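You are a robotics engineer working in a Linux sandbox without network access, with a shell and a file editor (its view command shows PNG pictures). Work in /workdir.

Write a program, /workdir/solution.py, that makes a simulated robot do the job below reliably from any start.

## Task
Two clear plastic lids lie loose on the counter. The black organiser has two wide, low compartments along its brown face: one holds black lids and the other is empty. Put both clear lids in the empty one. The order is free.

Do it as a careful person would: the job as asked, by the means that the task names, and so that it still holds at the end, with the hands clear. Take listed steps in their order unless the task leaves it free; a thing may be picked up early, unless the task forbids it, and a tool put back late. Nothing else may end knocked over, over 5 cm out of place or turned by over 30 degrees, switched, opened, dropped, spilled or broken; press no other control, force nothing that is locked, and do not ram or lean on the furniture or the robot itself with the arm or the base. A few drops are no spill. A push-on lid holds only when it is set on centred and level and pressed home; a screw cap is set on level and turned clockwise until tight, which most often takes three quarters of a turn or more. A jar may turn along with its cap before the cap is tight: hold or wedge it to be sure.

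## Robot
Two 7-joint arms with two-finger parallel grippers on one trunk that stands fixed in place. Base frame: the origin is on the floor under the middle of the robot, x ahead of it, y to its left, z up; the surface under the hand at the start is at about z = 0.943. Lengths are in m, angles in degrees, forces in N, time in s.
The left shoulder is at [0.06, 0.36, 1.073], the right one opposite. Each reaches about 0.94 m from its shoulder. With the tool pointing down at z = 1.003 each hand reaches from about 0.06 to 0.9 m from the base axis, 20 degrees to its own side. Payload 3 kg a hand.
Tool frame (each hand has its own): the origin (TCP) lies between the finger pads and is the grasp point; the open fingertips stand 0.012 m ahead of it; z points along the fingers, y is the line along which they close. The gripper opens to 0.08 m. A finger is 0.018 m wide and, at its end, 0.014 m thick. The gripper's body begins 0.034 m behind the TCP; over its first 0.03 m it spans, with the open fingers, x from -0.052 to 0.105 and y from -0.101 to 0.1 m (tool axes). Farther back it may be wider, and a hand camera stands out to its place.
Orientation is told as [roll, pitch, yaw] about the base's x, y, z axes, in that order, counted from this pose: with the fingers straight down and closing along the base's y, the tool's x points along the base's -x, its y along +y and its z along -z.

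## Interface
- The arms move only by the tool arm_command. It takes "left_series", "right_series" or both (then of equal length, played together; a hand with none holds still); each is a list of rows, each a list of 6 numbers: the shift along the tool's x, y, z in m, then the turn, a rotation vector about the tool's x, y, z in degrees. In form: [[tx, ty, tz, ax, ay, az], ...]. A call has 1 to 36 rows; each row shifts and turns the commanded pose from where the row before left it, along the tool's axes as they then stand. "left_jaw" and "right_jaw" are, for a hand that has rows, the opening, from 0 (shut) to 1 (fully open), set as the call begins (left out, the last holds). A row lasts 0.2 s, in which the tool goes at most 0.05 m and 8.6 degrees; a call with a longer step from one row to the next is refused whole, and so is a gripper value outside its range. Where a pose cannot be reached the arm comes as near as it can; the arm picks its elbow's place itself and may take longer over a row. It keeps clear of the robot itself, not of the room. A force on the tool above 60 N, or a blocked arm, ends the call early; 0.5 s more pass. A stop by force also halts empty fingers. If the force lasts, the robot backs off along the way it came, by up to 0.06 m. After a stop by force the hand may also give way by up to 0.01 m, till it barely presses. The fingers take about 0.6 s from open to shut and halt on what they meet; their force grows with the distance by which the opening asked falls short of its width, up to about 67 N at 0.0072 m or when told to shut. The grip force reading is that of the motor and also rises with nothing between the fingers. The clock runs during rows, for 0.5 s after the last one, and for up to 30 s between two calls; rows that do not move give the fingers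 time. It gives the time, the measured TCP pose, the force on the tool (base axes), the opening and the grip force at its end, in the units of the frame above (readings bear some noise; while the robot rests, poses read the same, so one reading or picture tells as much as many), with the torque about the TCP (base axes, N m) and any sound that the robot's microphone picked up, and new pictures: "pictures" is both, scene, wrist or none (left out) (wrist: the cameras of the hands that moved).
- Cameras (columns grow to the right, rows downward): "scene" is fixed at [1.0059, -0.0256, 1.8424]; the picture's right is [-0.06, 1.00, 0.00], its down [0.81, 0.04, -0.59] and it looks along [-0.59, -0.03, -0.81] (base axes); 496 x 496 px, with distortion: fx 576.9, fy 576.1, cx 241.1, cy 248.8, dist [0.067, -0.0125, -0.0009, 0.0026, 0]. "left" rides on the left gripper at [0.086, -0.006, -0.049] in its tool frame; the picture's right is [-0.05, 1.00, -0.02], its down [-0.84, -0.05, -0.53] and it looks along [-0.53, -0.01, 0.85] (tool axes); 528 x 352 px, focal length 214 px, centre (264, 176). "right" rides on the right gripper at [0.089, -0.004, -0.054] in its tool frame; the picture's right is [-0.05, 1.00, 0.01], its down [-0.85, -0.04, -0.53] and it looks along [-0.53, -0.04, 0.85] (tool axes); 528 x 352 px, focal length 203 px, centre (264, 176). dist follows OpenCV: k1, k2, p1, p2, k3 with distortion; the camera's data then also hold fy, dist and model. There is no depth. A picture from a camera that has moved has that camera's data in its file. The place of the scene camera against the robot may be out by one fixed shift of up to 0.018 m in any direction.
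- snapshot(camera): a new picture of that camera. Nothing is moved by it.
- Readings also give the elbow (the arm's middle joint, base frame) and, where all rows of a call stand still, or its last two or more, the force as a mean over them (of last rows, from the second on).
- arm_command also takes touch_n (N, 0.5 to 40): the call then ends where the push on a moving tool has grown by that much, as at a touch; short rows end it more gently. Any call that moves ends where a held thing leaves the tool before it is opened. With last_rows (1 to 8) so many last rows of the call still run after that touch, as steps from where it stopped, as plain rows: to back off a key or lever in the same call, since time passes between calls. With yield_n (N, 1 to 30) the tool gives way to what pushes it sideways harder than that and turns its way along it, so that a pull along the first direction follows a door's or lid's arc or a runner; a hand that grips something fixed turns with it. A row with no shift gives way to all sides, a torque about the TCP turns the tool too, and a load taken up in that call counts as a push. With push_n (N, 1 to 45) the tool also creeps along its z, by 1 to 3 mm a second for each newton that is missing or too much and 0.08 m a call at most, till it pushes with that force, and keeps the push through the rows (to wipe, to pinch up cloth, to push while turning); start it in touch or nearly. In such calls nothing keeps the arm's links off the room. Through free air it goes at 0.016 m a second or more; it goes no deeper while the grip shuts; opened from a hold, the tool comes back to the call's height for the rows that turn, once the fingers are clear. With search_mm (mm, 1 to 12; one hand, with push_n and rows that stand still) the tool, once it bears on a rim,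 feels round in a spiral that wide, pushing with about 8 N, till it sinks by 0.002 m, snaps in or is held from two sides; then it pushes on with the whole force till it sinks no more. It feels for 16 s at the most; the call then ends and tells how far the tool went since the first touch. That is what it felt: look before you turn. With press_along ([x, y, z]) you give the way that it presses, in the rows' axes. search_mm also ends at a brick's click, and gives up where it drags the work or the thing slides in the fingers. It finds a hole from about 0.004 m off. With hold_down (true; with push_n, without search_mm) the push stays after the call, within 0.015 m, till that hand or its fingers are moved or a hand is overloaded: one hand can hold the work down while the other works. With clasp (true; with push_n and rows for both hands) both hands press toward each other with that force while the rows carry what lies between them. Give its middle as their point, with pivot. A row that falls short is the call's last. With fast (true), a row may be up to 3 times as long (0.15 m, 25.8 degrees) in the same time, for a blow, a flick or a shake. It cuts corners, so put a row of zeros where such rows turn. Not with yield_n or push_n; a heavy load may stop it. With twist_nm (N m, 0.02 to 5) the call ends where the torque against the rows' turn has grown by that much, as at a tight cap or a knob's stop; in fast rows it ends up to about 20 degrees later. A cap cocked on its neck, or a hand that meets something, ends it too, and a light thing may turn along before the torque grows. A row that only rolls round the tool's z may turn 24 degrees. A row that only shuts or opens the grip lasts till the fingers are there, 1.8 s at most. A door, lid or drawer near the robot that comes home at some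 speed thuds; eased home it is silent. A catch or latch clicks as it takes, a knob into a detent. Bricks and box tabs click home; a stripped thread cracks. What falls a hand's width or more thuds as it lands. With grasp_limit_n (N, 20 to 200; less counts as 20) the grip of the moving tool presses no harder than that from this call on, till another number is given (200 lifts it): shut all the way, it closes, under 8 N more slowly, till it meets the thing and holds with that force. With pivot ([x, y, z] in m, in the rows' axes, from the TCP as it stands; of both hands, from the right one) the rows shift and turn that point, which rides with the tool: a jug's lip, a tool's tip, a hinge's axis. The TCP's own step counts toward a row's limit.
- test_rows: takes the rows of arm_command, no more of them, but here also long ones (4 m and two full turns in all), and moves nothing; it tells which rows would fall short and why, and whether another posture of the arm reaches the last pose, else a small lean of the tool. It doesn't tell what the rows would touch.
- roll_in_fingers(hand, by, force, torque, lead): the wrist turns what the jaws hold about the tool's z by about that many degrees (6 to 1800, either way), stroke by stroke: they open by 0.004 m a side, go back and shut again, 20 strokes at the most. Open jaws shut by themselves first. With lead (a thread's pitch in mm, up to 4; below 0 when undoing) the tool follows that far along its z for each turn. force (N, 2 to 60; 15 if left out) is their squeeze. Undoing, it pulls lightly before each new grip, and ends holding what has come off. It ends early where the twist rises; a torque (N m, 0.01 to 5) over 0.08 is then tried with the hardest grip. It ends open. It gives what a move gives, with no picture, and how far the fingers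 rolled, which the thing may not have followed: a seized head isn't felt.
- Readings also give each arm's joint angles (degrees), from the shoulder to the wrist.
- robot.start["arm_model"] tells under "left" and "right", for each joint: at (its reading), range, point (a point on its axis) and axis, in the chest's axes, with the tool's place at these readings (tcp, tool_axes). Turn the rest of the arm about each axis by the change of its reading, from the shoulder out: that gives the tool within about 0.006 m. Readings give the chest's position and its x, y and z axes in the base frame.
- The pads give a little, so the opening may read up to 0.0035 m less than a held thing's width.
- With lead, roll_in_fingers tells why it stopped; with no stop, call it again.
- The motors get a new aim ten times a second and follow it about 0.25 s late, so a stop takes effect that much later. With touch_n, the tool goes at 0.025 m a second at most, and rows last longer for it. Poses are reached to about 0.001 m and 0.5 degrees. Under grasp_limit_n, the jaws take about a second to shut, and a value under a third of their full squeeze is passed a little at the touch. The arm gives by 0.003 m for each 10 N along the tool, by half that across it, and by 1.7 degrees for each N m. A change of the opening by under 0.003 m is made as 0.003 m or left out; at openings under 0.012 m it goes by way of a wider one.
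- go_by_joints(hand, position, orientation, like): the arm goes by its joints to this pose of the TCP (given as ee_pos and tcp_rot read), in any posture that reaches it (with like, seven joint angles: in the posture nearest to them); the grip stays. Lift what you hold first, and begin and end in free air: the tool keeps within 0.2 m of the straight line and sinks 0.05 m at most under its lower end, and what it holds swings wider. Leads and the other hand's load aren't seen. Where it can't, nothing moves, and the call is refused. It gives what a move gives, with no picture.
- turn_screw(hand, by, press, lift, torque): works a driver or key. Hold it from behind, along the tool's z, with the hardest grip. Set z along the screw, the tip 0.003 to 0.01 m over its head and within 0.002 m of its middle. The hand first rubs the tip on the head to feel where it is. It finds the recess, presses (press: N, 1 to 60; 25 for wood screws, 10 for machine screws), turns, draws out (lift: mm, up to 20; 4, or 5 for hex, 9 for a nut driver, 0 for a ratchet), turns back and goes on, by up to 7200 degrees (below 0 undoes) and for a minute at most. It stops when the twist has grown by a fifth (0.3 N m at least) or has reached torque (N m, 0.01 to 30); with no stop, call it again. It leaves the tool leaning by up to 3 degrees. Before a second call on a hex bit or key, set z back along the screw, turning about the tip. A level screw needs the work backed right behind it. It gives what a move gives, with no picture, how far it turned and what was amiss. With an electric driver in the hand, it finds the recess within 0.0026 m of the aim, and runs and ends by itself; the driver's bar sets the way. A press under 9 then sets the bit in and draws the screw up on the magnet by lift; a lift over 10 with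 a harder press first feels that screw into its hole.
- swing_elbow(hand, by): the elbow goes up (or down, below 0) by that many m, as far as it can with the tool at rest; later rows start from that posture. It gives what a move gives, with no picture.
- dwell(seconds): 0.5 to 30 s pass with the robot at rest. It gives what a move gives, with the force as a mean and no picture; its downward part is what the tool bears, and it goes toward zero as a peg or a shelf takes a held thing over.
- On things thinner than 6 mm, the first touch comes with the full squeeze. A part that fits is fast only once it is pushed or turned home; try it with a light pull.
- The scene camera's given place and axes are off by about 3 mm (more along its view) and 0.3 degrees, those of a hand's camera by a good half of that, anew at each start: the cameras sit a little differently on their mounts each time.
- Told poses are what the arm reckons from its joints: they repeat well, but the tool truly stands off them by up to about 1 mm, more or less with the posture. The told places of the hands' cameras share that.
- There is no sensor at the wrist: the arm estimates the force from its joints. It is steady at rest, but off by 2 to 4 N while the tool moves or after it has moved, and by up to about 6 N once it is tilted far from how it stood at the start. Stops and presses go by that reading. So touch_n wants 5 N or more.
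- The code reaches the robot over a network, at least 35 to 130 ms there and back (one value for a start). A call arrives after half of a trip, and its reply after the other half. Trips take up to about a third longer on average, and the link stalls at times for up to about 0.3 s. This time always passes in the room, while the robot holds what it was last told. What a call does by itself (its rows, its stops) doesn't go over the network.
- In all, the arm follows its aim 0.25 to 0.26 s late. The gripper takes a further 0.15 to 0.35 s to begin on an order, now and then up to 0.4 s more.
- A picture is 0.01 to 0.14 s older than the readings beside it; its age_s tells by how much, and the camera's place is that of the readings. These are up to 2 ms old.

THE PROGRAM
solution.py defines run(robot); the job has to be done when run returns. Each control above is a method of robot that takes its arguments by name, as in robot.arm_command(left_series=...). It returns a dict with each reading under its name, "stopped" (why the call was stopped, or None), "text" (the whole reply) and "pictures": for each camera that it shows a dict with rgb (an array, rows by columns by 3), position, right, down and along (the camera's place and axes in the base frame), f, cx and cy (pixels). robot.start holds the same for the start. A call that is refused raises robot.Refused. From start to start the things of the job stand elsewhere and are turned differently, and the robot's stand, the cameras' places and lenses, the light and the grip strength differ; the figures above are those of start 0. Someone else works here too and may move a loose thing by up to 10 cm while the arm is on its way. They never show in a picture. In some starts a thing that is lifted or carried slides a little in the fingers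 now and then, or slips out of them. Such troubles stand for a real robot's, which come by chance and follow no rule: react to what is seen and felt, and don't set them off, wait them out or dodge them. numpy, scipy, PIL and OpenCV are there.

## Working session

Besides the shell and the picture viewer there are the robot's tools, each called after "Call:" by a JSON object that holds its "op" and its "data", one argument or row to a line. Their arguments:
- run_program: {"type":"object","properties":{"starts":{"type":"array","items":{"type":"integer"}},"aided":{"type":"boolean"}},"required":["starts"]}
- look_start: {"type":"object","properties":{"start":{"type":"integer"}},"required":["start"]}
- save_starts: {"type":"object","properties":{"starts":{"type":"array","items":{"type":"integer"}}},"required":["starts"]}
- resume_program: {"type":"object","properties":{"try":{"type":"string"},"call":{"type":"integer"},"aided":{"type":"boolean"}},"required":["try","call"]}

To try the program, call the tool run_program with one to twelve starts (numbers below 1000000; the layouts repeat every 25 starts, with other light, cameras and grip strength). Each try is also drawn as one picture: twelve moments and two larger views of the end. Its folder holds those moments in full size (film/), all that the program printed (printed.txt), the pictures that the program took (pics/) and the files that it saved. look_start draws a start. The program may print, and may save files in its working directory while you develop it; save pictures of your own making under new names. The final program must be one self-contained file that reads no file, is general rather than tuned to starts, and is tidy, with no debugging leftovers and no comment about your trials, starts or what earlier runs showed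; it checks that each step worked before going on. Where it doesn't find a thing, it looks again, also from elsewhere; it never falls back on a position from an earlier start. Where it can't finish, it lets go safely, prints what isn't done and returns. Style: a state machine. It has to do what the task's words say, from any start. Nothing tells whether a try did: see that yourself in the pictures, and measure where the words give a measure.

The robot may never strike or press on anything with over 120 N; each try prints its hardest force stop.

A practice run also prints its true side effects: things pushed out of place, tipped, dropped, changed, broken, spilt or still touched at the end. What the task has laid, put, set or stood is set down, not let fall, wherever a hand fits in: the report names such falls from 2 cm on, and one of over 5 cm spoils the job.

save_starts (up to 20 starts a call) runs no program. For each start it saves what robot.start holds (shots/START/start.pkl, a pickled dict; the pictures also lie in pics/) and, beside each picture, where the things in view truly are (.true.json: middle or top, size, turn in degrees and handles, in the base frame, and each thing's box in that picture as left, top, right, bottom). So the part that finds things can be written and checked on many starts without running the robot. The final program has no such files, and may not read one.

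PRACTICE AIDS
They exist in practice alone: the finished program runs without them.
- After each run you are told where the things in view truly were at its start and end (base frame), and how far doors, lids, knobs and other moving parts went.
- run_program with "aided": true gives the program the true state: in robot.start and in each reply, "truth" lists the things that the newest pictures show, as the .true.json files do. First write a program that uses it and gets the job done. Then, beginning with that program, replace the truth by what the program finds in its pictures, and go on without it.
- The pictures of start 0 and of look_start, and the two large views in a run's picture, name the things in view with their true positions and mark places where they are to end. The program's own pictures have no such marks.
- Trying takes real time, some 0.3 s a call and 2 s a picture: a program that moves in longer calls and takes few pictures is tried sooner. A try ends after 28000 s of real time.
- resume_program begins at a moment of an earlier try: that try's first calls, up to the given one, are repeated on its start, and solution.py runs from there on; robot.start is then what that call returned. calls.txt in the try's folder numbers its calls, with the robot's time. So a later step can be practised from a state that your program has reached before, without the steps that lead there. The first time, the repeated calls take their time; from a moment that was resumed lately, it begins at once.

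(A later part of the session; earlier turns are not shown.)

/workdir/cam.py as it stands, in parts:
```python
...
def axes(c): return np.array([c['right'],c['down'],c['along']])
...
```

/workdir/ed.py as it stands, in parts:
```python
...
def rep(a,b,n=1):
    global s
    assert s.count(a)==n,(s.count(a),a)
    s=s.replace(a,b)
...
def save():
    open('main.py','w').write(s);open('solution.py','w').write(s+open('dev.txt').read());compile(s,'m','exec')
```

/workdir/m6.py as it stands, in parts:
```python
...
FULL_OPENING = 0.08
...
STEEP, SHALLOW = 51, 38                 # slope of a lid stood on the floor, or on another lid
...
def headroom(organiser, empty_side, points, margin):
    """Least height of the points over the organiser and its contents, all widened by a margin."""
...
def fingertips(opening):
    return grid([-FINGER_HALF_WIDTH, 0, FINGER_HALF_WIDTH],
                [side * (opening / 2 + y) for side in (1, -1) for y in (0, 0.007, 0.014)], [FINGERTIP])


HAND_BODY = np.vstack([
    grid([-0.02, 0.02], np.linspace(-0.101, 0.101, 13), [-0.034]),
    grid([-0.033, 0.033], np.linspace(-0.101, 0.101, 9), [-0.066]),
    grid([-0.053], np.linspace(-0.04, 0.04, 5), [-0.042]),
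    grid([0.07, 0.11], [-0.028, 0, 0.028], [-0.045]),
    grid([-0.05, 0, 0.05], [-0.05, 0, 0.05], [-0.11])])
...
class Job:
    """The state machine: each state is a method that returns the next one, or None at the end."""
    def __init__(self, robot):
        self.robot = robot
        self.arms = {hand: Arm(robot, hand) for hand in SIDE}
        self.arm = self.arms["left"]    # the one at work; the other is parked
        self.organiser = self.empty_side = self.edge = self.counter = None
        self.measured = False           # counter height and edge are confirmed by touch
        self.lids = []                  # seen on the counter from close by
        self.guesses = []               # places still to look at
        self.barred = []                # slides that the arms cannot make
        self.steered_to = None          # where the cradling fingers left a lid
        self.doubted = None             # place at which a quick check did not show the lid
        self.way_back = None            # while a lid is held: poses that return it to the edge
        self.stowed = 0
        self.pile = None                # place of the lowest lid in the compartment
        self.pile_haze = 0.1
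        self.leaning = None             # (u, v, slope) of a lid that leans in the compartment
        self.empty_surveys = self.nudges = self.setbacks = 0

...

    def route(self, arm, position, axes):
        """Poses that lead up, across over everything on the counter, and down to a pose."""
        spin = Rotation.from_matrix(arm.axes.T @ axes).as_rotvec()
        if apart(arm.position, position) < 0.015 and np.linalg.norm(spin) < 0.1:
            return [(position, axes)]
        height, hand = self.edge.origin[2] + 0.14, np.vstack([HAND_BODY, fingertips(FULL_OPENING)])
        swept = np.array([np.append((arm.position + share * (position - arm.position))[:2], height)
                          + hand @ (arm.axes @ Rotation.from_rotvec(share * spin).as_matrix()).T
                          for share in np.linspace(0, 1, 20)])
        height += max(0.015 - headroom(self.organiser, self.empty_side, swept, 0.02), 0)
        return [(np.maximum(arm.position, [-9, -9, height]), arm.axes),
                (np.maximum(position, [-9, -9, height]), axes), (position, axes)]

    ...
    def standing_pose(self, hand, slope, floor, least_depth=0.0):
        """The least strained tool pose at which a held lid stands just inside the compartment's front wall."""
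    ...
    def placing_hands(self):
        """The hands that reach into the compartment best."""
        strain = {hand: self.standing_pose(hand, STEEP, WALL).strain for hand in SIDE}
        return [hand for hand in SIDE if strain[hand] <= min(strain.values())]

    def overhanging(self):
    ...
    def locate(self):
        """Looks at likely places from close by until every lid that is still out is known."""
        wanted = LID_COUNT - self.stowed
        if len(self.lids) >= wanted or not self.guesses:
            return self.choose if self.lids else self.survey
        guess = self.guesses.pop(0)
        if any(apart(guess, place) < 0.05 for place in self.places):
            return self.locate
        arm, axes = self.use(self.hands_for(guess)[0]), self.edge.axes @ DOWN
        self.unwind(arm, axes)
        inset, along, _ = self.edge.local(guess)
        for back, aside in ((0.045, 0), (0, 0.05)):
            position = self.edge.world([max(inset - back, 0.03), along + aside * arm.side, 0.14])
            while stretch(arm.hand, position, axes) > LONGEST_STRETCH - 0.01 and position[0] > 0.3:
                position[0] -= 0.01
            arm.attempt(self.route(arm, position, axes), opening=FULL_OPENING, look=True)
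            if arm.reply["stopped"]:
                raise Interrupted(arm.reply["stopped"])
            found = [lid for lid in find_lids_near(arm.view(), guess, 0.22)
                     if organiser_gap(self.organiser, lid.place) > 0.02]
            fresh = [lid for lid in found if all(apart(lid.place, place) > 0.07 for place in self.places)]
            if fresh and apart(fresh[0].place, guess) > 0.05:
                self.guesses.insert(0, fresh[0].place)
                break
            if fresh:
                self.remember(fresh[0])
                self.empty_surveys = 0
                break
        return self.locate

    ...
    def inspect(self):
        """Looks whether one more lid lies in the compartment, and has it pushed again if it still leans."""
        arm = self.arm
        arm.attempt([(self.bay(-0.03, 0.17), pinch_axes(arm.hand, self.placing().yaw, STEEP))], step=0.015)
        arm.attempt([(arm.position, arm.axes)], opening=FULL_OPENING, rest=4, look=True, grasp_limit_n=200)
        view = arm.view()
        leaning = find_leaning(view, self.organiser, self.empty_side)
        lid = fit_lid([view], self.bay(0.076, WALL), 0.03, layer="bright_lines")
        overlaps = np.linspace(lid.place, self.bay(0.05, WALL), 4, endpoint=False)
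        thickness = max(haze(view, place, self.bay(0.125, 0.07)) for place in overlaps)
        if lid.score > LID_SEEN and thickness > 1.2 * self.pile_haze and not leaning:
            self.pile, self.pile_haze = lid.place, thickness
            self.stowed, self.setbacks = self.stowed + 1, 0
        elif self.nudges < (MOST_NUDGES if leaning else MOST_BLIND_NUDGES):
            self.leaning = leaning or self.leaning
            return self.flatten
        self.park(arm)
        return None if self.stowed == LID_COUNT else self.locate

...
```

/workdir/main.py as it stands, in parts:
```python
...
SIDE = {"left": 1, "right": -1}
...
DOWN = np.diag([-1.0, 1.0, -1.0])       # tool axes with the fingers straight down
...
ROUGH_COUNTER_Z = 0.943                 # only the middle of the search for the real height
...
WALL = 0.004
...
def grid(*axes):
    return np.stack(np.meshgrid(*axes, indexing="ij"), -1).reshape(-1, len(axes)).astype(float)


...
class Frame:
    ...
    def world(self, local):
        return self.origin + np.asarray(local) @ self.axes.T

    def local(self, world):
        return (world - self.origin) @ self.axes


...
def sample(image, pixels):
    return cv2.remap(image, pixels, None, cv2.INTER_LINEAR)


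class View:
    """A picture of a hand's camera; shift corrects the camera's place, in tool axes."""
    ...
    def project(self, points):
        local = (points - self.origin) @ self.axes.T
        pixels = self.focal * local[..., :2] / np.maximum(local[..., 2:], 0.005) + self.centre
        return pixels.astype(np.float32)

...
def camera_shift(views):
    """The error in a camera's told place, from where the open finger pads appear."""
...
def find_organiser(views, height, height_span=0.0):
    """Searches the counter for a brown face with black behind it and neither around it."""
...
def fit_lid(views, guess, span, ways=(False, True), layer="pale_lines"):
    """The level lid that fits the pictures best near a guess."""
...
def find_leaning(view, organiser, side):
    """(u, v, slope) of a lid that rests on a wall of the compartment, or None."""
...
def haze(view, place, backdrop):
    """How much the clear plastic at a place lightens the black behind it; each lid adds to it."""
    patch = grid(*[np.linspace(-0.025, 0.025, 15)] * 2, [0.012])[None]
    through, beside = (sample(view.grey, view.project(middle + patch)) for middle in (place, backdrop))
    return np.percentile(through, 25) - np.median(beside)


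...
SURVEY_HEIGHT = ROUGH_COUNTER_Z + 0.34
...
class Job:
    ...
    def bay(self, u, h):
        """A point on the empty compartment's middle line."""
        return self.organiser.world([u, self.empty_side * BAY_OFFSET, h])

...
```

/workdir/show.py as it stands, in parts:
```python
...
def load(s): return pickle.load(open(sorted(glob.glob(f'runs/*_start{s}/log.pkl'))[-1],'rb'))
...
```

```bash
cd /workdir && cat runs/060_start413/printed.txt; tail -32 runs/060_start413/calls.txt | cut -c1-200; ls runs/060_start413/pics | grep png | tr '\n' ' '; cat dev.txt; cat t17.py
```

```text
Not done: 1 of 2 clear lids not seen lying in the compartment.
80 209.1 s arm_command
81 216.8 s arm_command
82 224.6 s arm_command
83 226.5 s arm_command
84 228.8 s arm_command
85 235.7 s arm_command
86 243.4 s arm_command
87 251.2 s arm_command
88 253.0 s arm_command
89 255.3 s arm_command
90 261.9 s arm_command
91 264.9 s go_by_joints
92 267.4 s arm_command
93 269.4 s arm_command
94 271.7 s arm_command
95 276.5 s arm_command
96 277.8 s arm_command
97 281.4 s arm_command
98 283.9 s go_by_joints
99 287.9 s arm_command
100 289.2 s arm_command
101 292.7 s arm_command
102 295.2 s arm_command
103 297.6 s arm_command
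104 300.9 s arm_command
105 302.9 s arm_command
106 305.2 s arm_command
107 310.3 s arm_command
108 311.6 s arm_command
109 312.6 s arm_command
110 315.7 s arm_command
111 317.6 s go_by_joints
000_left.png 000_right.png 000_scene.png 001_left.png 001_right.png 002_left.png 002_right.png 003_left.png 003_right.png 022_right.png 026_left.png 031_right.png 034_right.png 038_right.png 044_left.png 056_left.png 057_left.png 070_left.png 075_left.png 078_left.png 081_left.png 088_right.png 098_right.png 099_right.png 111_right.png 117_right.png 121_left.png 121_right.png 122_left.png 122_right.png 123_left.png 123_right.png 124_right.png 126_right.png 129_left.png 130_left.png 131_left.png 131_right.png 133_left.png 133_right.png 134_left.png 134_right.png 135_left.png 135_right.png 136_left.png 136_right.png 137_left.png 137_right.png 138_right.png 140_right.png 

# ---- development wrapper
import pickle, time
np.set_printoptions(suppress=True, precision=4, linewidth=200)
def run(robot):
    out=open('trace.txt','w');import builtins
    def print(*a): builtins.print(*a,file=out,flush=True)
    log=[];cur={'state':'start','truth':robot.start.get('truth',[])}
    class Rec:
        start=robot.start;Refused=robot.Refused
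        def __getattr__(s,n):
            def f(**k):
                r=getattr(robot,n)(**k);cur['n']=cur.get('n',0)+1
                if n=='test_rows':
                    if 'short' in r['text']: print('   test',r['text'][:200])
                    return r
                if r.get('pictures'): cur['truth']=r.get('truth',[])
                log.append((cur['state'],dict(r,call=cur['n'],shift={h:a.shift for h,a in job.arms.items()},org=job.organiser and (job.organiser.origin,job.organiser.yaw),edge=job.edge and (job.edge.origin,job.edge.yaw))))
                odd=[(a,r[a]) for a in r if a not in robot.start and 'mean force' not in a and 'joints allow' not in a and 'so far' not in a and not(cur['state']=='measure' and 'stopped' in a)]
                if odd: print('   call',cur['n'],str(odd)[:260])
                return r
            return f
    job=Job(Rec());G=globals()
    def tl(): return [t for t in cur['truth'] if t['name']=='clear lid']
    def wrap(name):
        f=getattr(job,name)
        def g():
            cur['state']=name;cur['fits']='';t0=time.time();n=cur.get('n',0)
            try: return f()
            finally:
                if cur.get('n',0)>n:
                    a=job.arm;s=''
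                    if name=='survey' and job.counter: s=[p[:2].round(2).tolist() for p in job.counter.candidates]
                    elif name=='locate': s=[(job.edge.local(l.place)[:2].round(4).tolist(),'UP'*l.upturned,round(l.score,2),round(float(min([apart(l.place,np.array(t['centre'])) for t in tl()]+[9])),4)) for l in job.lids[-1:]]
                    elif name=='carry': s=[((a.axes.T@(t['centre']-a.position)).round(3).tolist(),t['tilt']) for t in tl() if np.linalg.norm(t['centre']-a.position)<.07]
                    elif name=='inspect': s=[(job.organiser.local(np.array(t['centre'])).round(3).tolist(),t['tilt']) for t in tl()]
                    print(n,name,a.hand[0],a.width if name in('pinch','carry','flatten') else '',s,cur['fits'])
        g.__name__=name;setattr(job,name,g)
    for n in STATES: wrap(n)
    f0=fit_lid
    def fl(v,g,span,*a,**k):
        l=f0(v,g,span,*a,**k)
        if cur['state']!='locate': cur['fits']+=f' fit {l.score:.2f}'+'UP'*l.upturned+str(((l.place-g)[:2]*1e3).round().astype(int))
        return l
    keep={n:G[n] for n in('haze','find_leaning')}
    def note(n):
        def g(*a):
            x=keep[n](*a);cur['fits']+=f' {n[-4:]} {np.round(x,3)}' if x is not None else '';return x
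        G[n]=g
    for n in keep: note(n)
    G['fit_lid']=fl;p0=SlidePlanner.first_slide
    def fs(s,l):
        t0=time.time();r=p0(s,l)
        if r: cur['fits']+=f'{"" if r.stance is CRADLE else tuple(r.stance)[:3]} {round(r.heading)} {r.length:.3f}'
        return r
    SlidePlanner.first_slide=fs
    try: job.run()
    finally: G.update(keep);G['fit_lid']=f0;SlidePlanner.first_slide=p0;pickle.dump(log,open('log.pkl','wb'))
STATES='survey measure locate slide pinch lift carry stand release flatten inspect recover'.split()
import pickle,glob,sys,numpy as np,cv2
from main import *
np.set_printoptions(suppress=True,precision=3,linewidth=200)
L=pickle.load(open(f'runs/{sys.argv[1]}/log.pkl','rb'))
calls=[c for a in sys.argv[2:] for c in range(int(a.split('-')[0]),int(a.split('-')[1])+1)]
ims=[];mm=lambda x:(np.array(x)*1e3).round().astype(int).tolist()
for s,r in L:
    b=[t for t in r.get('truth',[]) if 'bay' in t['name']]
    if b:
        yaw=[v for k,v in b[0].items() if 'yaw' in k or 'turn' in k][0]+90
        T=Frame(np.array(b[0]['top'])-[0,0,.004],yaw);T=Frame(T.world([-.070,-.064,0]),yaw)
    if r['call'] in calls:
        h=min(SIDE,key=lambda h:r[h+'_ee_pos'][2])
        O=Frame(*r['org']);p,a=tool_pose(r,h)
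        print(r['call'],s,'tcp',mm(T.local(p)),r[h+'_grip_width'],'org',mm(T.local(O.world([0,.067,0]))),round(O.yaw-T.yaw,1),'F',(np.array(r[h+'_ft_force'])@T.axes).round(),[(mm(T.local(np.array(t['centre']))),t['tilt']) for t in r.get('truth',[]) if t['name']=='clear lid' and r.get('pictures')])
        if r.get('pictures'): ims.append(cv2.putText(np.asarray(r['pictures'][h]['rgb'])[:,:,::-1].copy(),str(r['call']),(5,20),0,.7,(0,0,255),2))
while len(ims)%3: ims.append(ims[0]*0)
cv2.imwrite('v/a.jpg',cv2.resize(np.vstack([np.hstack(ims[i:i+3]) for i in range(0,len(ims),3)]),None,fx=.94,fy=.94))
```

```bash
cd /workdir && python3 - <<'E'
import glob,cv2,numpy as np,json
ims=[]
for d in sorted(glob.glob('runs/059_start4*')+glob.glob('runs/060_start4*')):
    fs=sorted(glob.glob(d+'/pics/*.png'))
    f=fs[-1]
    if '413' in d:
        # last picture taken by a single hand
        nums=[x.split('/')[-1][:3] for x in fs]
        f=[x for x,n in zip(fs,nums) if nums.count(n)==1][-1]
    im=cv2.imread(f)
    im=cv2.rotate(im,cv2.ROTATE_90_CLOCKWISE if 'left' in f else cv2.ROTATE_90_COUNTERCLOCKWISE)
    im=im[130:400,50:300]
    cv2.putText(im,d[-3:],(4,18),0,0.6,(0,0,255),2)
    ims.append(np.ascontiguousarray(im))
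rows=[np.hstack(ims[i:i+6]) for i in range(0,24,6)]
cv2.imwrite('end24.jpg',np.vstack(rows),[1,88])
im=cv2.imread('runs/060_start413/film.png'); s=1400/im.shape[1]
cv2.imwrite('f413.jpg',cv2.resize(im,None,fx=s,fy=s,interpolation=cv2.INTER_AREA),[1,85])
E
```

```text
(no output)
```

View /workdir/end24.jpg

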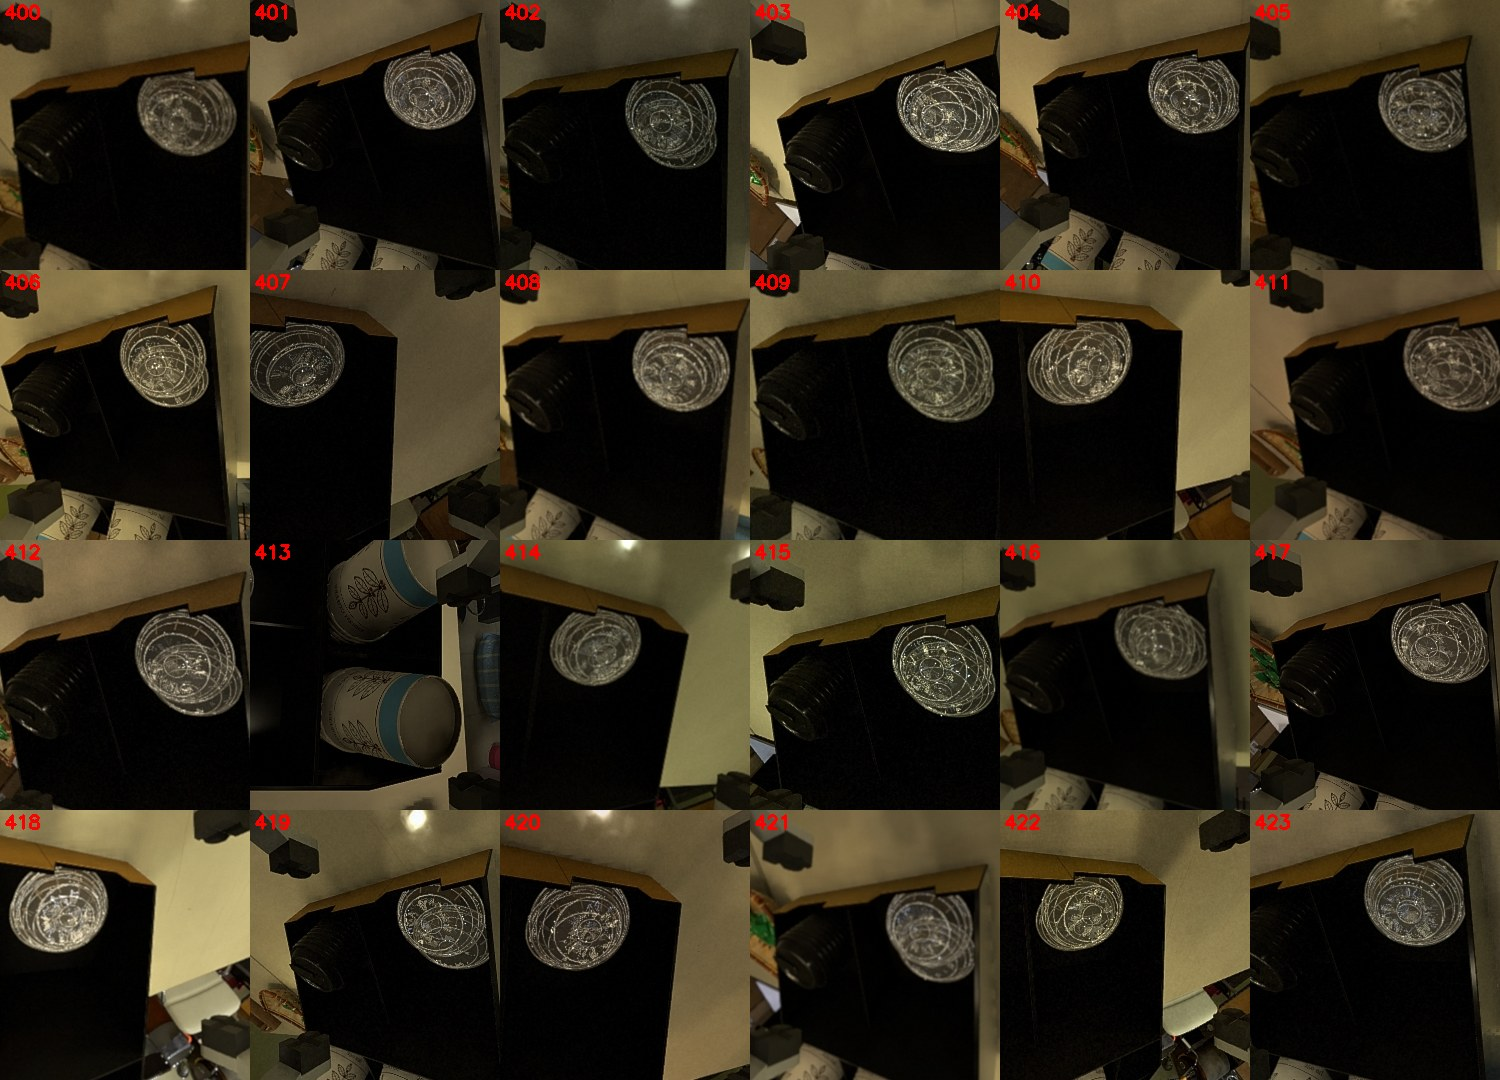

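View /workdir/f413.jpg

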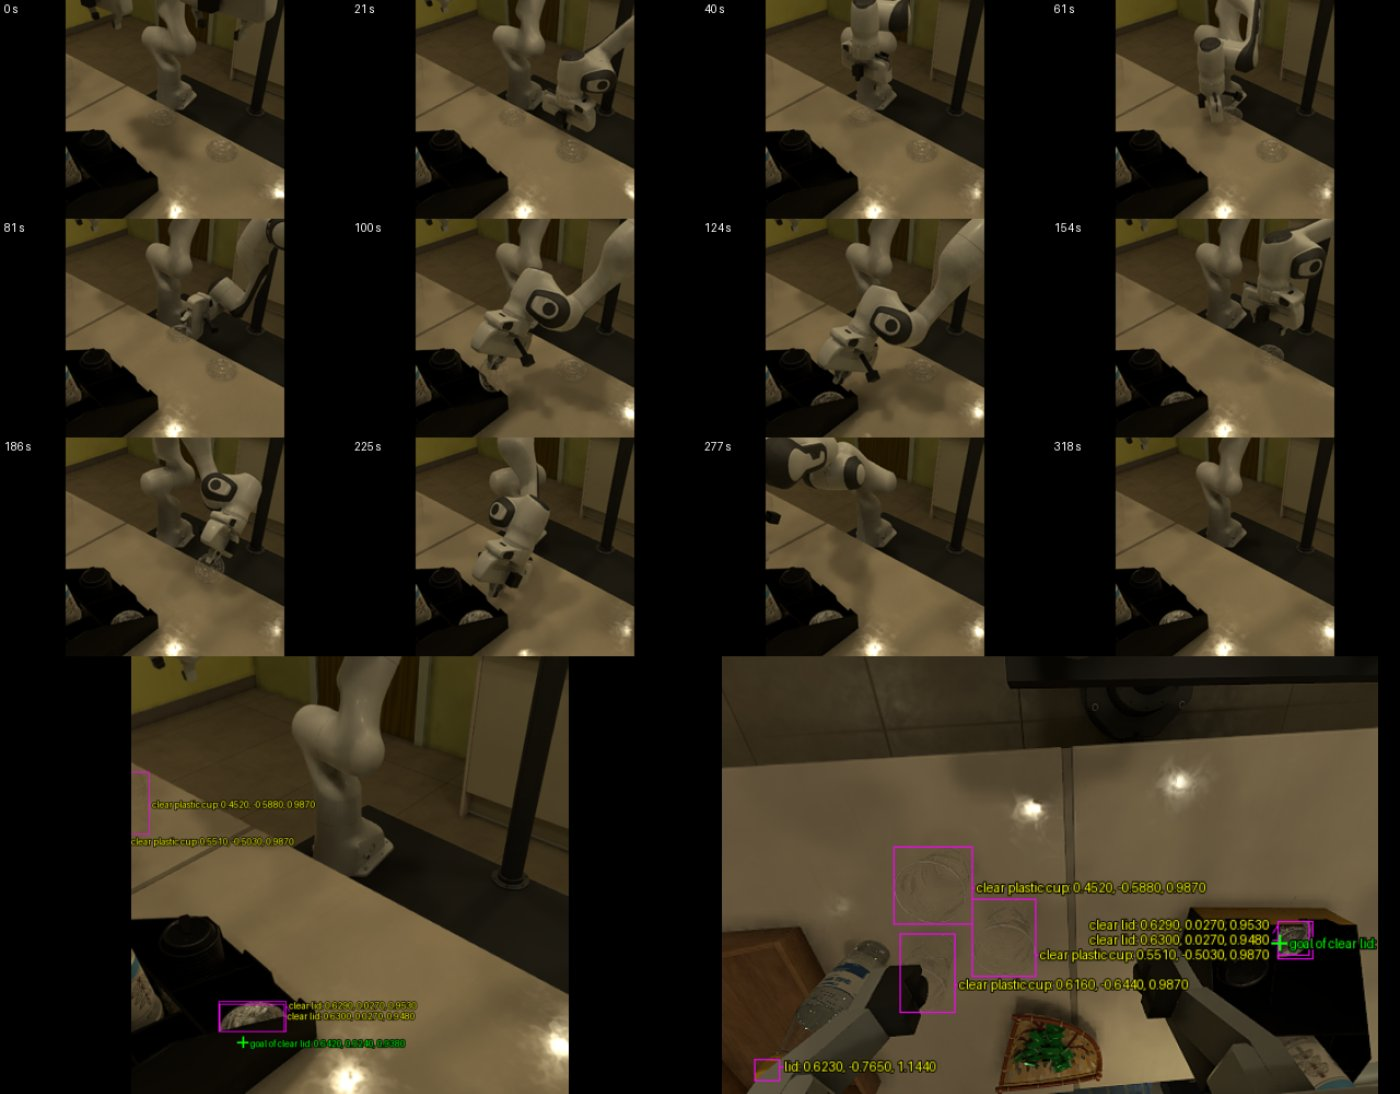

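```bash
cd /workdir && cat runs/060_start413/pics/111_right.json | head -c 900; echo; python3 - <<'E'
import cv2,numpy as np
d='runs/060_start413/pics/'
ims=[cv2.putText(cv2.imread(d+n+'.png'),n,(5,20),0,.7,(0,0,255),2) for n in ('070_left','111_right','117_right','126_right','138_right','140_right')]
cv2.imwrite('v/a.jpg',cv2.resize(np.vstack([np.hstack(ims[:3]),np.hstack(ims[3:])]),None,fx=.94,fy=.94))
E
ls *.py | tr '\n' ' '; ls runs | grep -c .; ls runs/*/log.pkl | wc -l
```

```text
{"position": [0.4984, -0.0498, 1.1438], "right": [-0.8105, 0.0603, -0.5828], "down": [-0.2653, 0.849, 0.4568], "along": [0.5224, 0.5248, -0.6721], "f": 214.8, "cx": 264.0, "cy": 176.0, "age_s": 0.031}
aided1.py cam.py collect1.py ds.py e.py e1.py e2.py e3.py ed.py g.py kin.py lib0.py m2.py m3.py m4.py m5.py m6.py main.py main_v1.py mkexp.py mont.py ovl.py prof.py q.py show.py solution.py t1.py t10.py t11.py t12.py t13.py t14.py t15.py t16.py t17.py t2.py t3.py t4.py t5.py t6.py t7.py t8.py t9.py vis0.py 252
126
```

View /workdir/v/a.jpg

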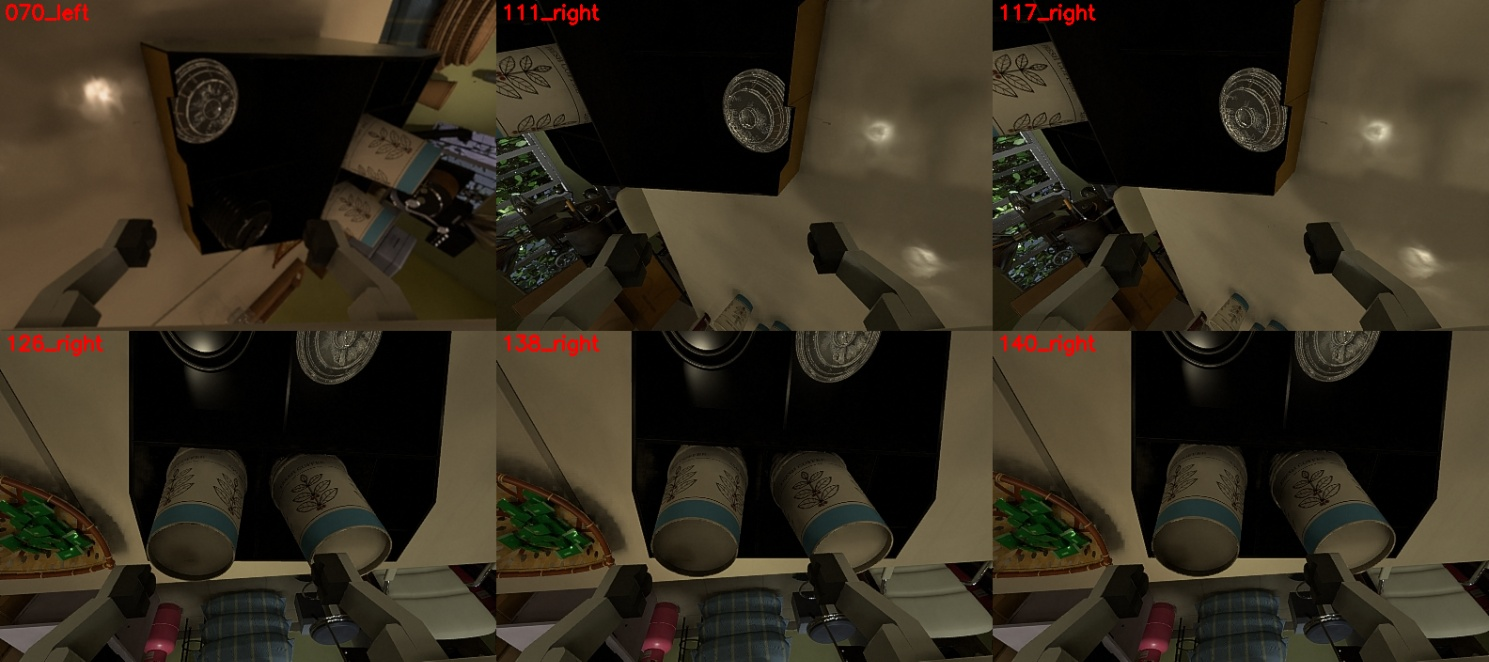

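```bash
cd /workdir && nproc && cat > t18.py <<'E'
# haze statistics over all inspect pictures of unaided and aided runs (from pics/)
import glob,json,pickle,sys,numpy as np,cv2
from multiprocessing import Pool
from main import *
cv2.setNumThreads(1)
def view(f,d):
    h='left' if 'left' in f else 'right'
    j=json.load(open(f[:-4]+'.json')); j={k:np.array(v) if isinstance(v,list) else v for k,v in j.items()}
    j['rgb']=cv2.imread(f)[:,:,::-1]
    j1=json.load(open(f'{d}/pics/001_{h}.json'))
    A1=np.array([j1['right'],j1['down'],j1['along']]); A=np.array([j['right'],j['down'],j['along']])
    R=A.T@A1@DOWN
    off=DOWN.T@(np.array(j1['position'])-[.55,.2*SIDE[h],SURVEY_HEIGHT])
    p=j['position']-R@off
    r={'pictures':{h:j},h+'_ee_pos':p,h+'_tcp_rot':Rotation.from_matrix(R@DOWN).as_euler('xyz',degrees=True),h+'_grip_width':.08}
    return h,r,p,R
def one(d):
    out=[]
    try:
        sh={h:camera_shift([View(view(f'{d}/pics/00{i}_{h}.png',d)[1],h,np.zeros(3)) for i in (1,2,3)]) for h in SIDE}
        vs=[View(view(f'{d}/pics/001_{h}.png',d)[1],h,sh[h]) for h in SIDE]
        O=find_organiser(vs,ROUGH_COUNTER_Z,.024)
        for f in sorted(glob.glob(d+'/pics/*t.png')):
            h,r,p,R=view(f,d)
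            l=O.local(p)
            if np.linalg.norm(l-[-.03,.067,.17])<.016 and abs(R[2,2]+np.sin(np.radians(51)))<.04:
                v=View(r,h,sh[h]);bay=lambda u,z:O.world([u,.067,z])
                lean=find_leaning(v,O,1)
                lid=fit_lid([v],bay(.076,WALL),.03,layer='bright_lines')
                patch=grid(*[np.linspace(-0.025,0.025,15)]*2,[0.012])[None]
                ov=np.linspace(lid.place,bay(.05,WALL),4,endpoint=False)
                rec=dict(f=f,h=h,lean=lean,score=lid.score,place=O.local(lid.place),t=max(haze(v,q,bay(.125,.07)) for q in ov))
                for s in (0,1.5,3):
                    g=cv2.GaussianBlur(v.grey,(0,0),s) if s else v.grey
                    rec[s]=([sample(g,v.project(q+patch))[0] for q in ov],np.median(sample(g,v.project(bay(.125,.07)+patch))))
                out.append(rec)
    except Exception as e: print(d,e)
    return d,out
if __name__=='__main__':
    ds=[d for d in sorted(glob.glob('runs/0*')) if int(d[5:8])>=40]
    with Pool(4) as p: res=p.map(one,ds,1)
    pickle.dump(res,open('haze.pkl','wb'))
    for d,o in res: print(d[5:],' '.join(f"{r['h'][0]}{'L' if r['lean'] else ''}:{r['t']:.2f}" for r in o))
E
OMP_NUM_THREADS=1 OPENBLAS_NUM_THREADS=1 timeout 560 python3 t18.py | paste - - | column -t -s$'\t'
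```

```text
2bash: column: command not found
```

```bash
cd /workdir && ls -la haze.pkl; pgrep -f t18.py; python3 - <<'E'
import pickle
res=pickle.load(open('haze.pkl','rb'))
print(' | '.join(d[5:].replace('_start',':')+' '+' '.join(f"{r['h'][0]}{'L' if r['lean'] else ''}{r['t']*100:.0f}" for r in o) for d,o in res))
E
```

```text
-rw-r--r-- 1 agent agent 1416289 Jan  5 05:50 haze.pkl
040:552023 l44 r65 | 041:53003  | 042:107 l40 r61 | 042:110 l44 r71 | 042:112 l44 l83 | 042:119  | 042:121 lL4 lL51 lL55 lL55 lL54 | 042:222 l41 r78 | 042:349 l51 l85 | 042:53003 l40 l63 | 043:121  | 044:121  | 045:121  | 046:121  | 047:119 l39 l66 | 047:121 l54 l79 | 047:212  | 047:213  | 047:216 r38 r81 | 047:225 r35 l69 | 047:240 l42 l78 | 047:318 l48 r60 | 048:107 l39 r65 | 048:203 l36 l66 | 048:208 l47 l75 | 048:212 l45 l44 l42 | 048:213 r36 l76 | 048:214 r44 r78 | 048:217 r46 l82 | 048:220 r35 r72 | 049:212  | 050:212  | 051:212  | 052:212  | 053:212  | 054:212  | 055:212  | 056:212  | 057:212  | 058:121 l52 l79 | 058:201 l45 l74 | 058:202 r35 l77 | 058:204 l40 r74 | 058:205 rL37 r32 l58 | 058:206 l37 l84 | 058:209 l38 l90 | 058:211 l41 l73 | 058:212 l46 l78 | 058:215 l35 l69 | 058:318 r37 r62 | 058:349 l54 l79 | 059:400 r31 l61 | 059:401 l57 l89 | 059:402 r38 l69 | 059:403 l52 l81 | 059:404 l42 l65 | 059:405 r34 l86 | 059:406 l50 l77 | 059:407 l44 r61 | 059:408 l44 l76 | 059:409 l47 l76 | 059:410 l44 r67 | 059:411 l45 l70 | 060:412 l43 l85 | 060:413 l48 r50 r52 | 060:414 r39 r68 | 060:415 l39 l70 | 060:416 r41 lL72 l72 | 060:417 r46 l87 | 060:418 r47 r86 | 060:419 l40 l66 | 060:420 r37 r72 | 060:421 l52 l85 | 060:422 l50 r73 | 060:423 r44 l69
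```

```bash
cd /workdir && cmp main.py solution.py && python3 - <<'E'
import pickle,numpy as np
res=pickle.load(open('haze.pkl','rb'))
stats={'p10':lambda x:np.percentile(x,10),'p25':lambda x:np.percentile(x,25),'p50':np.median,'mean':np.mean,'p75':lambda x:np.percentile(x,75)}
for s in (0,1.5,3):
  for n,f in stats.items():
    val=lambda r:max(f(x) for x in r[s][0])-r[s][1]
    pos=[];one={'left':[],'right':[]};two={'left':[],'right':[]}
    for d,o in res:
        o=[r for r in o if not r['lean']]
        if len(o)<2 or '048_start212' in d: continue
        pos.append((val(o[1])/val(o[0]),d[-3:]+o[0]['h'][0]+o[1]['h'][0]));one[o[0]['h']].append(val(o[0]));two[o[1]['h']].append(val(o[1]))
    pos.sort()
    print(s,n,' '.join(f'{a:.2f}:{b}' for a,b in pos[:4]),'med %.2f max %.2f'%(pos[len(pos)//2][0],pos[-1][0]),'| one',*['%s %.2f-%.2f'%(h[0],min(v),max(v)) for h,v in one.items()],'two',*['%s %.2f-%.2f'%(h[0],min(v),max(v)) for h,v in two.items()])
E
```

```text
0 p10 1.15:413lr 1.22:318lr 1.34:422lr 1.35:407lr med 1.61 max 2.37 | one l 0.32-0.53 r 0.28-0.43 two l 0.48-0.77 r 0.46-0.71
0 p25 1.04:413lr 1.24:318lr 1.39:407lr 1.45:422lr med 1.72 max 2.50 | one l 0.35-0.57 r 0.31-0.47 two l 0.58-0.90 r 0.50-0.86
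0 p50 1.09:413lr 1.20:318lr 1.25:110lr 1.30:422lr med 1.60 max 2.05 | one l 0.44-0.75 r 0.42-0.62 two l 0.70-1.08 r 0.68-0.97
0 mean 1.08:413lr 1.09:318lr 1.22:422lr 1.27:407lr med 1.47 max 1.83 | one l 0.52-0.78 r 0.49-0.65 two l 0.73-1.08 r 0.71-0.97
0 p75 1.03:318lr 1.10:413lr 1.12:422lr 1.19:419ll med 1.35 max 1.78 | one l 0.64-0.96 r 0.61-0.87 two l 0.86-1.28 r 0.83-1.14
1.5 p10 1.07:413lr 1.30:318lr 1.34:107lr 1.36:407lr med 1.65 max 2.30 | one l 0.34-0.54 r 0.31-0.46 two l 0.52-0.84 r 0.48-0.76
1.5 p25 1.05:413lr 1.28:318lr 1.33:407lr 1.41:121ll med 1.66 max 2.18 | one l 0.38-0.61 r 0.35-0.52 two l 0.63-0.94 r 0.56-0.87
1.5 p50 1.07:413lr 1.13:318lr 1.23:422lr 1.23:110lr med 1.54 max 1.93 | one l 0.48-0.77 r 0.45-0.63 two l 0.71-1.09 r 0.69-0.97
1.5 mean 1.09:413lr 1.09:318lr 1.22:422lr 1.27:407lr med 1.47 max 1.83 | one l 0.52-0.78 r 0.49-0.65 two l 0.73-1.08 r 0.71-0.97
1.5 p75 1.01:318lr 1.10:413lr 1.14:422lr 1.20:419ll med 1.37 max 1.85 | one l 0.61-0.91 r 0.58-0.83 two l 0.83-1.24 r 0.80-1.10
3 p10 1.01:413lr 1.23:107lr 1.29:318lr 1.33:407lr med 1.59 max 2.11 | one l 0.38-0.59 r 0.35-0.52 two l 0.59-0.92 r 0.54-0.81
3 p25 1.06:413lr 1.21:318lr 1.29:107lr 1.29:407lr med 1.56 max 1.98 | one l 0.44-0.64 r 0.39-0.58 two l 0.67-0.97 r 0.60-0.90
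3 p50 1.09:318lr 1.11:413lr 1.23:422lr 1.27:110lr med 1.47 max 1.85 | one l 0.51-0.77 r 0.49-0.66 two l 0.72-1.09 r 0.72-0.97
3 mean 1.08:318lr 1.10:413lr 1.23:422lr 1.28:407lr med 1.47 max 1.80 | one l 0.52-0.78 r 0.49-0.66 two l 0.73-1.08 r 0.72-0.97
3 p75 0.99:318lr 1.13:413lr 1.16:422lr 1.19:419ll med 1.39 max 1.84 | one l 0.58-0.90 r 0.55-0.77 two l 0.78-1.19 r 0.76-1.06
```

```bash
cd /workdir && for n in 124_right 126_right 129_left 130_left 138_right 140_right; do echo $n $(python3 -c "import json;j=json.load(open('runs/060_start413/pics/$n.json'));print(j['position'],j['along'])"); done; cat ed.py; python3 - <<'E'
import json,glob,pickle,numpy as np
f=sorted(glob.glob('shots/*/pics/*scene*.true.json')+glob.glob('shots/*/*scene*.true.json'))
print(len(f),f[:2])
j=json.load(open(f[0]))
for t in (j if isinstance(j,list) else j.get('things',j)):
    if 'organ' in t['name'] or 'paper' in t['name']: print({k:v for k,v in t.items() if k!='box'})
res=pickle.load(open('haze.pkl','rb'))
for pair in ('ll','rr','lr','rl'):
    r=[]
    for d,o in res:
        o=[x for x in o if not x['lean']]
        if len(o)>1 and '048_start212' not in d and o[0]['h'][0]+o[1]['h'][0]==pair: r.append(o[1]['t']/o[0]['t'])
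    print(pair,len(r),np.round([min(r),np.median(r),max(r)],2))
E
```

```text
124_right [0.6559, -0.0945, 1.2396] [0.547, 0.0491, -0.8357]
126_right [0.6572, -0.0975, 1.2389] [0.5461, 0.0491, -0.8363]
129_left [0.6405, 0.0741, 1.2416] [0.5966, 0.0702, -0.7995]
130_left [0.6457, 0.0809, 1.2401] [0.6043, 0.0699, -0.7937]
138_right [0.6579, -0.1018, 1.241] [0.5484, 0.0482, -0.8349]
140_right [0.6594, -0.1045, 1.2403] [0.5475, 0.0478, -0.8354]
s=open('main.py').read()
def rep(a,b,n=1):
    global s
    assert s.count(a)==n,(s.count(a),a)
    s=s.replace(a,b)
def between(a,b,new):
    global s
    i=s.index(a);j=s.index(b,i)
    s=s[:i]+new+s[j:]
def save():
    open('main.py','w').write(s);open('solution.py','w').write(s+open('dev.txt').read());compile(s,'m','exec')
25 ['shots/0/pics/000_scene.true.json', 'shots/1/pics/000_scene.true.json']
{'name': 'organiser front left bay', 'top': [0.733, -0.016, 0.947], 'size': [0.12, 0.132], 'yaw': -99.0}
{'name': 'paper cup', 'centre': [0.835, -0.176, 1.114], 'size': [0.08, 0.08, 0.092], 'yaw': -17.0, 'tilt': 180, 'foot_top_z': [1.068, 1.16]}
ll 27 [1.47 1.65 2.38]
rr 7 [1.69 1.84 2.14]
lr 11 [1.04 1.52 1.89]
rl 11 [1.57 1.92 2.5 ]
```

```bash
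cd /workdir && cmp main.py m6.py && python3 - <<'E'
from ed import *
rep('''        height, hand = self.edge.origin[2] + 0.14, np.vstack([HAND_BODY, fingertips(FULL_OPENING)])
        swept = np.array([np.append((arm.position + share * (position - arm.position))[:2], height)
                          + hand @ (arm.axes @ Rotation.from_rotvec(share * spin).as_matrix()).T
                          for share in np.linspace(0, 1, 20)])
        height += max(0.015 - headroom(self.organiser, self.empty_side, swept, 0.02), 0)
''','''        height = self.edge.origin[2] + 0.14
        height += max(self.rise(np.append((arm.position + share * (position - arm.position))[:2], height),
                                arm.axes @ Rotation.from_rotvec(share * spin).as_matrix())
                      for share in np.linspace(0, 1, 20))
''')
rep('''    def route(self, arm, position, axes):
''','''    def rise(self, position, axes):
        """How much higher than a pose the open hand has to be to clear the organiser."""
        hand = position + np.vstack([HAND_BODY, fingertips(FULL_OPENING)]) @ axes.T
        return max(0.015 - headroom(self.organiser, self.empty_side, hand, 0.02), 0)

    def route(self, arm, position, axes):
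''')
rep('''                position[0] -= 0.01
''','''                position[0] -= 0.01
            position[2] += self.rise(position, axes)
''')
rep('''        """The hands that reach into the compartment best."""
        strain = {hand: self.standing_pose(hand, STEEP, WALL).strain for hand in SIDE}
        return [hand for hand in SIDE if strain[hand] <= min(strain.values())]
''','''        """The hands that reach into the compartment best; hazes compare best through one and the same camera."""
        strain = {hand: self.standing_pose(hand, STEEP, WALL).strain for hand in SIDE}
        best = [hand for hand in SIDE if strain[hand] <= min(strain.values())]
        return [self.pile_hand] if self.pile_hand in best else best
''')
rep('''        self.pile_haze = 0.1
''','''        self.pile_haze = 0.1
        self.pile_hand = None           # whose camera measured that haze
''')
rep('''            self.pile, self.pile_haze = lid.place, thickness
''','''            self.pile, self.pile_haze, self.pile_hand = lid.place, thickness, arm.hand
''')
save()
E
diff m6.py main.py; awk 'length>120' main.py | wc -l
cat > blind.txt <<'E'

# ---- development: the second lid is never confirmed, so that the search runs
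_run_dev=run
def run(robot):
    f=Job.inspect
    def inspect(self):
        if self.stowed: self.pile_haze=9
        return f(self)
    Job.inspect=inspect
    try: _run_dev(robot)
    finally: Job.inspect=f
E
cat main.py dev.txt blind.txt > solution.py; cat tr.sh
```

```text
759a760
>         self.pile_hand = None           # whose camera measured that haze
795a797,801
>     def rise(self, position, axes):
>         """How much higher than a pose the open hand has to be to clear the organiser."""
>         hand = position + np.vstack([HAND_BODY, fingertips(FULL_OPENING)]) @ axes.T
>         return max(0.015 - headroom(self.organiser, self.empty_side, hand, 0.02), 0)
> 
801,805c807,810
<         height, hand = self.edge.origin[2] + 0.14, np.vstack([HAND_BODY, fingertips(FULL_OPENING)])
<         swept = np.array([np.append((arm.position + share * (position - arm.position))[:2], height)
<                           + hand @ (arm.axes @ Rotation.from_rotvec(share * spin).as_matrix()).T
<                           for share in np.linspace(0, 1, 20)])
<         height += max(0.015 - headroom(self.organiser, self.empty_side, swept, 0.02), 0)
---
>         height = self.edge.origin[2] + 0.14
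>         height += max(self.rise(np.append((arm.position + share * (position - arm.position))[:2], height),
>                                 arm.axes @ Rotation.from_rotvec(share * spin).as_matrix())
>                       for share in np.linspace(0, 1, 20))
849c854
<         """The hands that reach into the compartment best."""
---
>         """The hands that reach into the compartment best; hazes compare best through one and the same camera."""
851c856,857
<         return [hand for hand in SIDE if strain[hand] <= min(strain.values())]
---
>         best = [hand for hand in SIDE if strain[hand] <= min(strain.values())]
>         return [self.pile_hand] if self.pile_hand in best else best
987a994
>             position[2] += self.rise(position, axes)
1171c1178
<             self.pile, self.pile_haze = lid.place, thickness
---
>             self.pile, self.pile_haze, self.pile_hand = lid.place, thickness, arm.hand
0
#!/bin/bash
for s in "$@"; do f=$(ls -d runs/*_start$s | tail -1); echo "== $s: $(grep -c slide $f/trace.txt) slides, $(grep -c survey $f/trace.txt) surveys"; grep -E "inspect|call|carry|recover" $f/trace.txt | sed 's/, /,/g' | cut -c1-210; done
```

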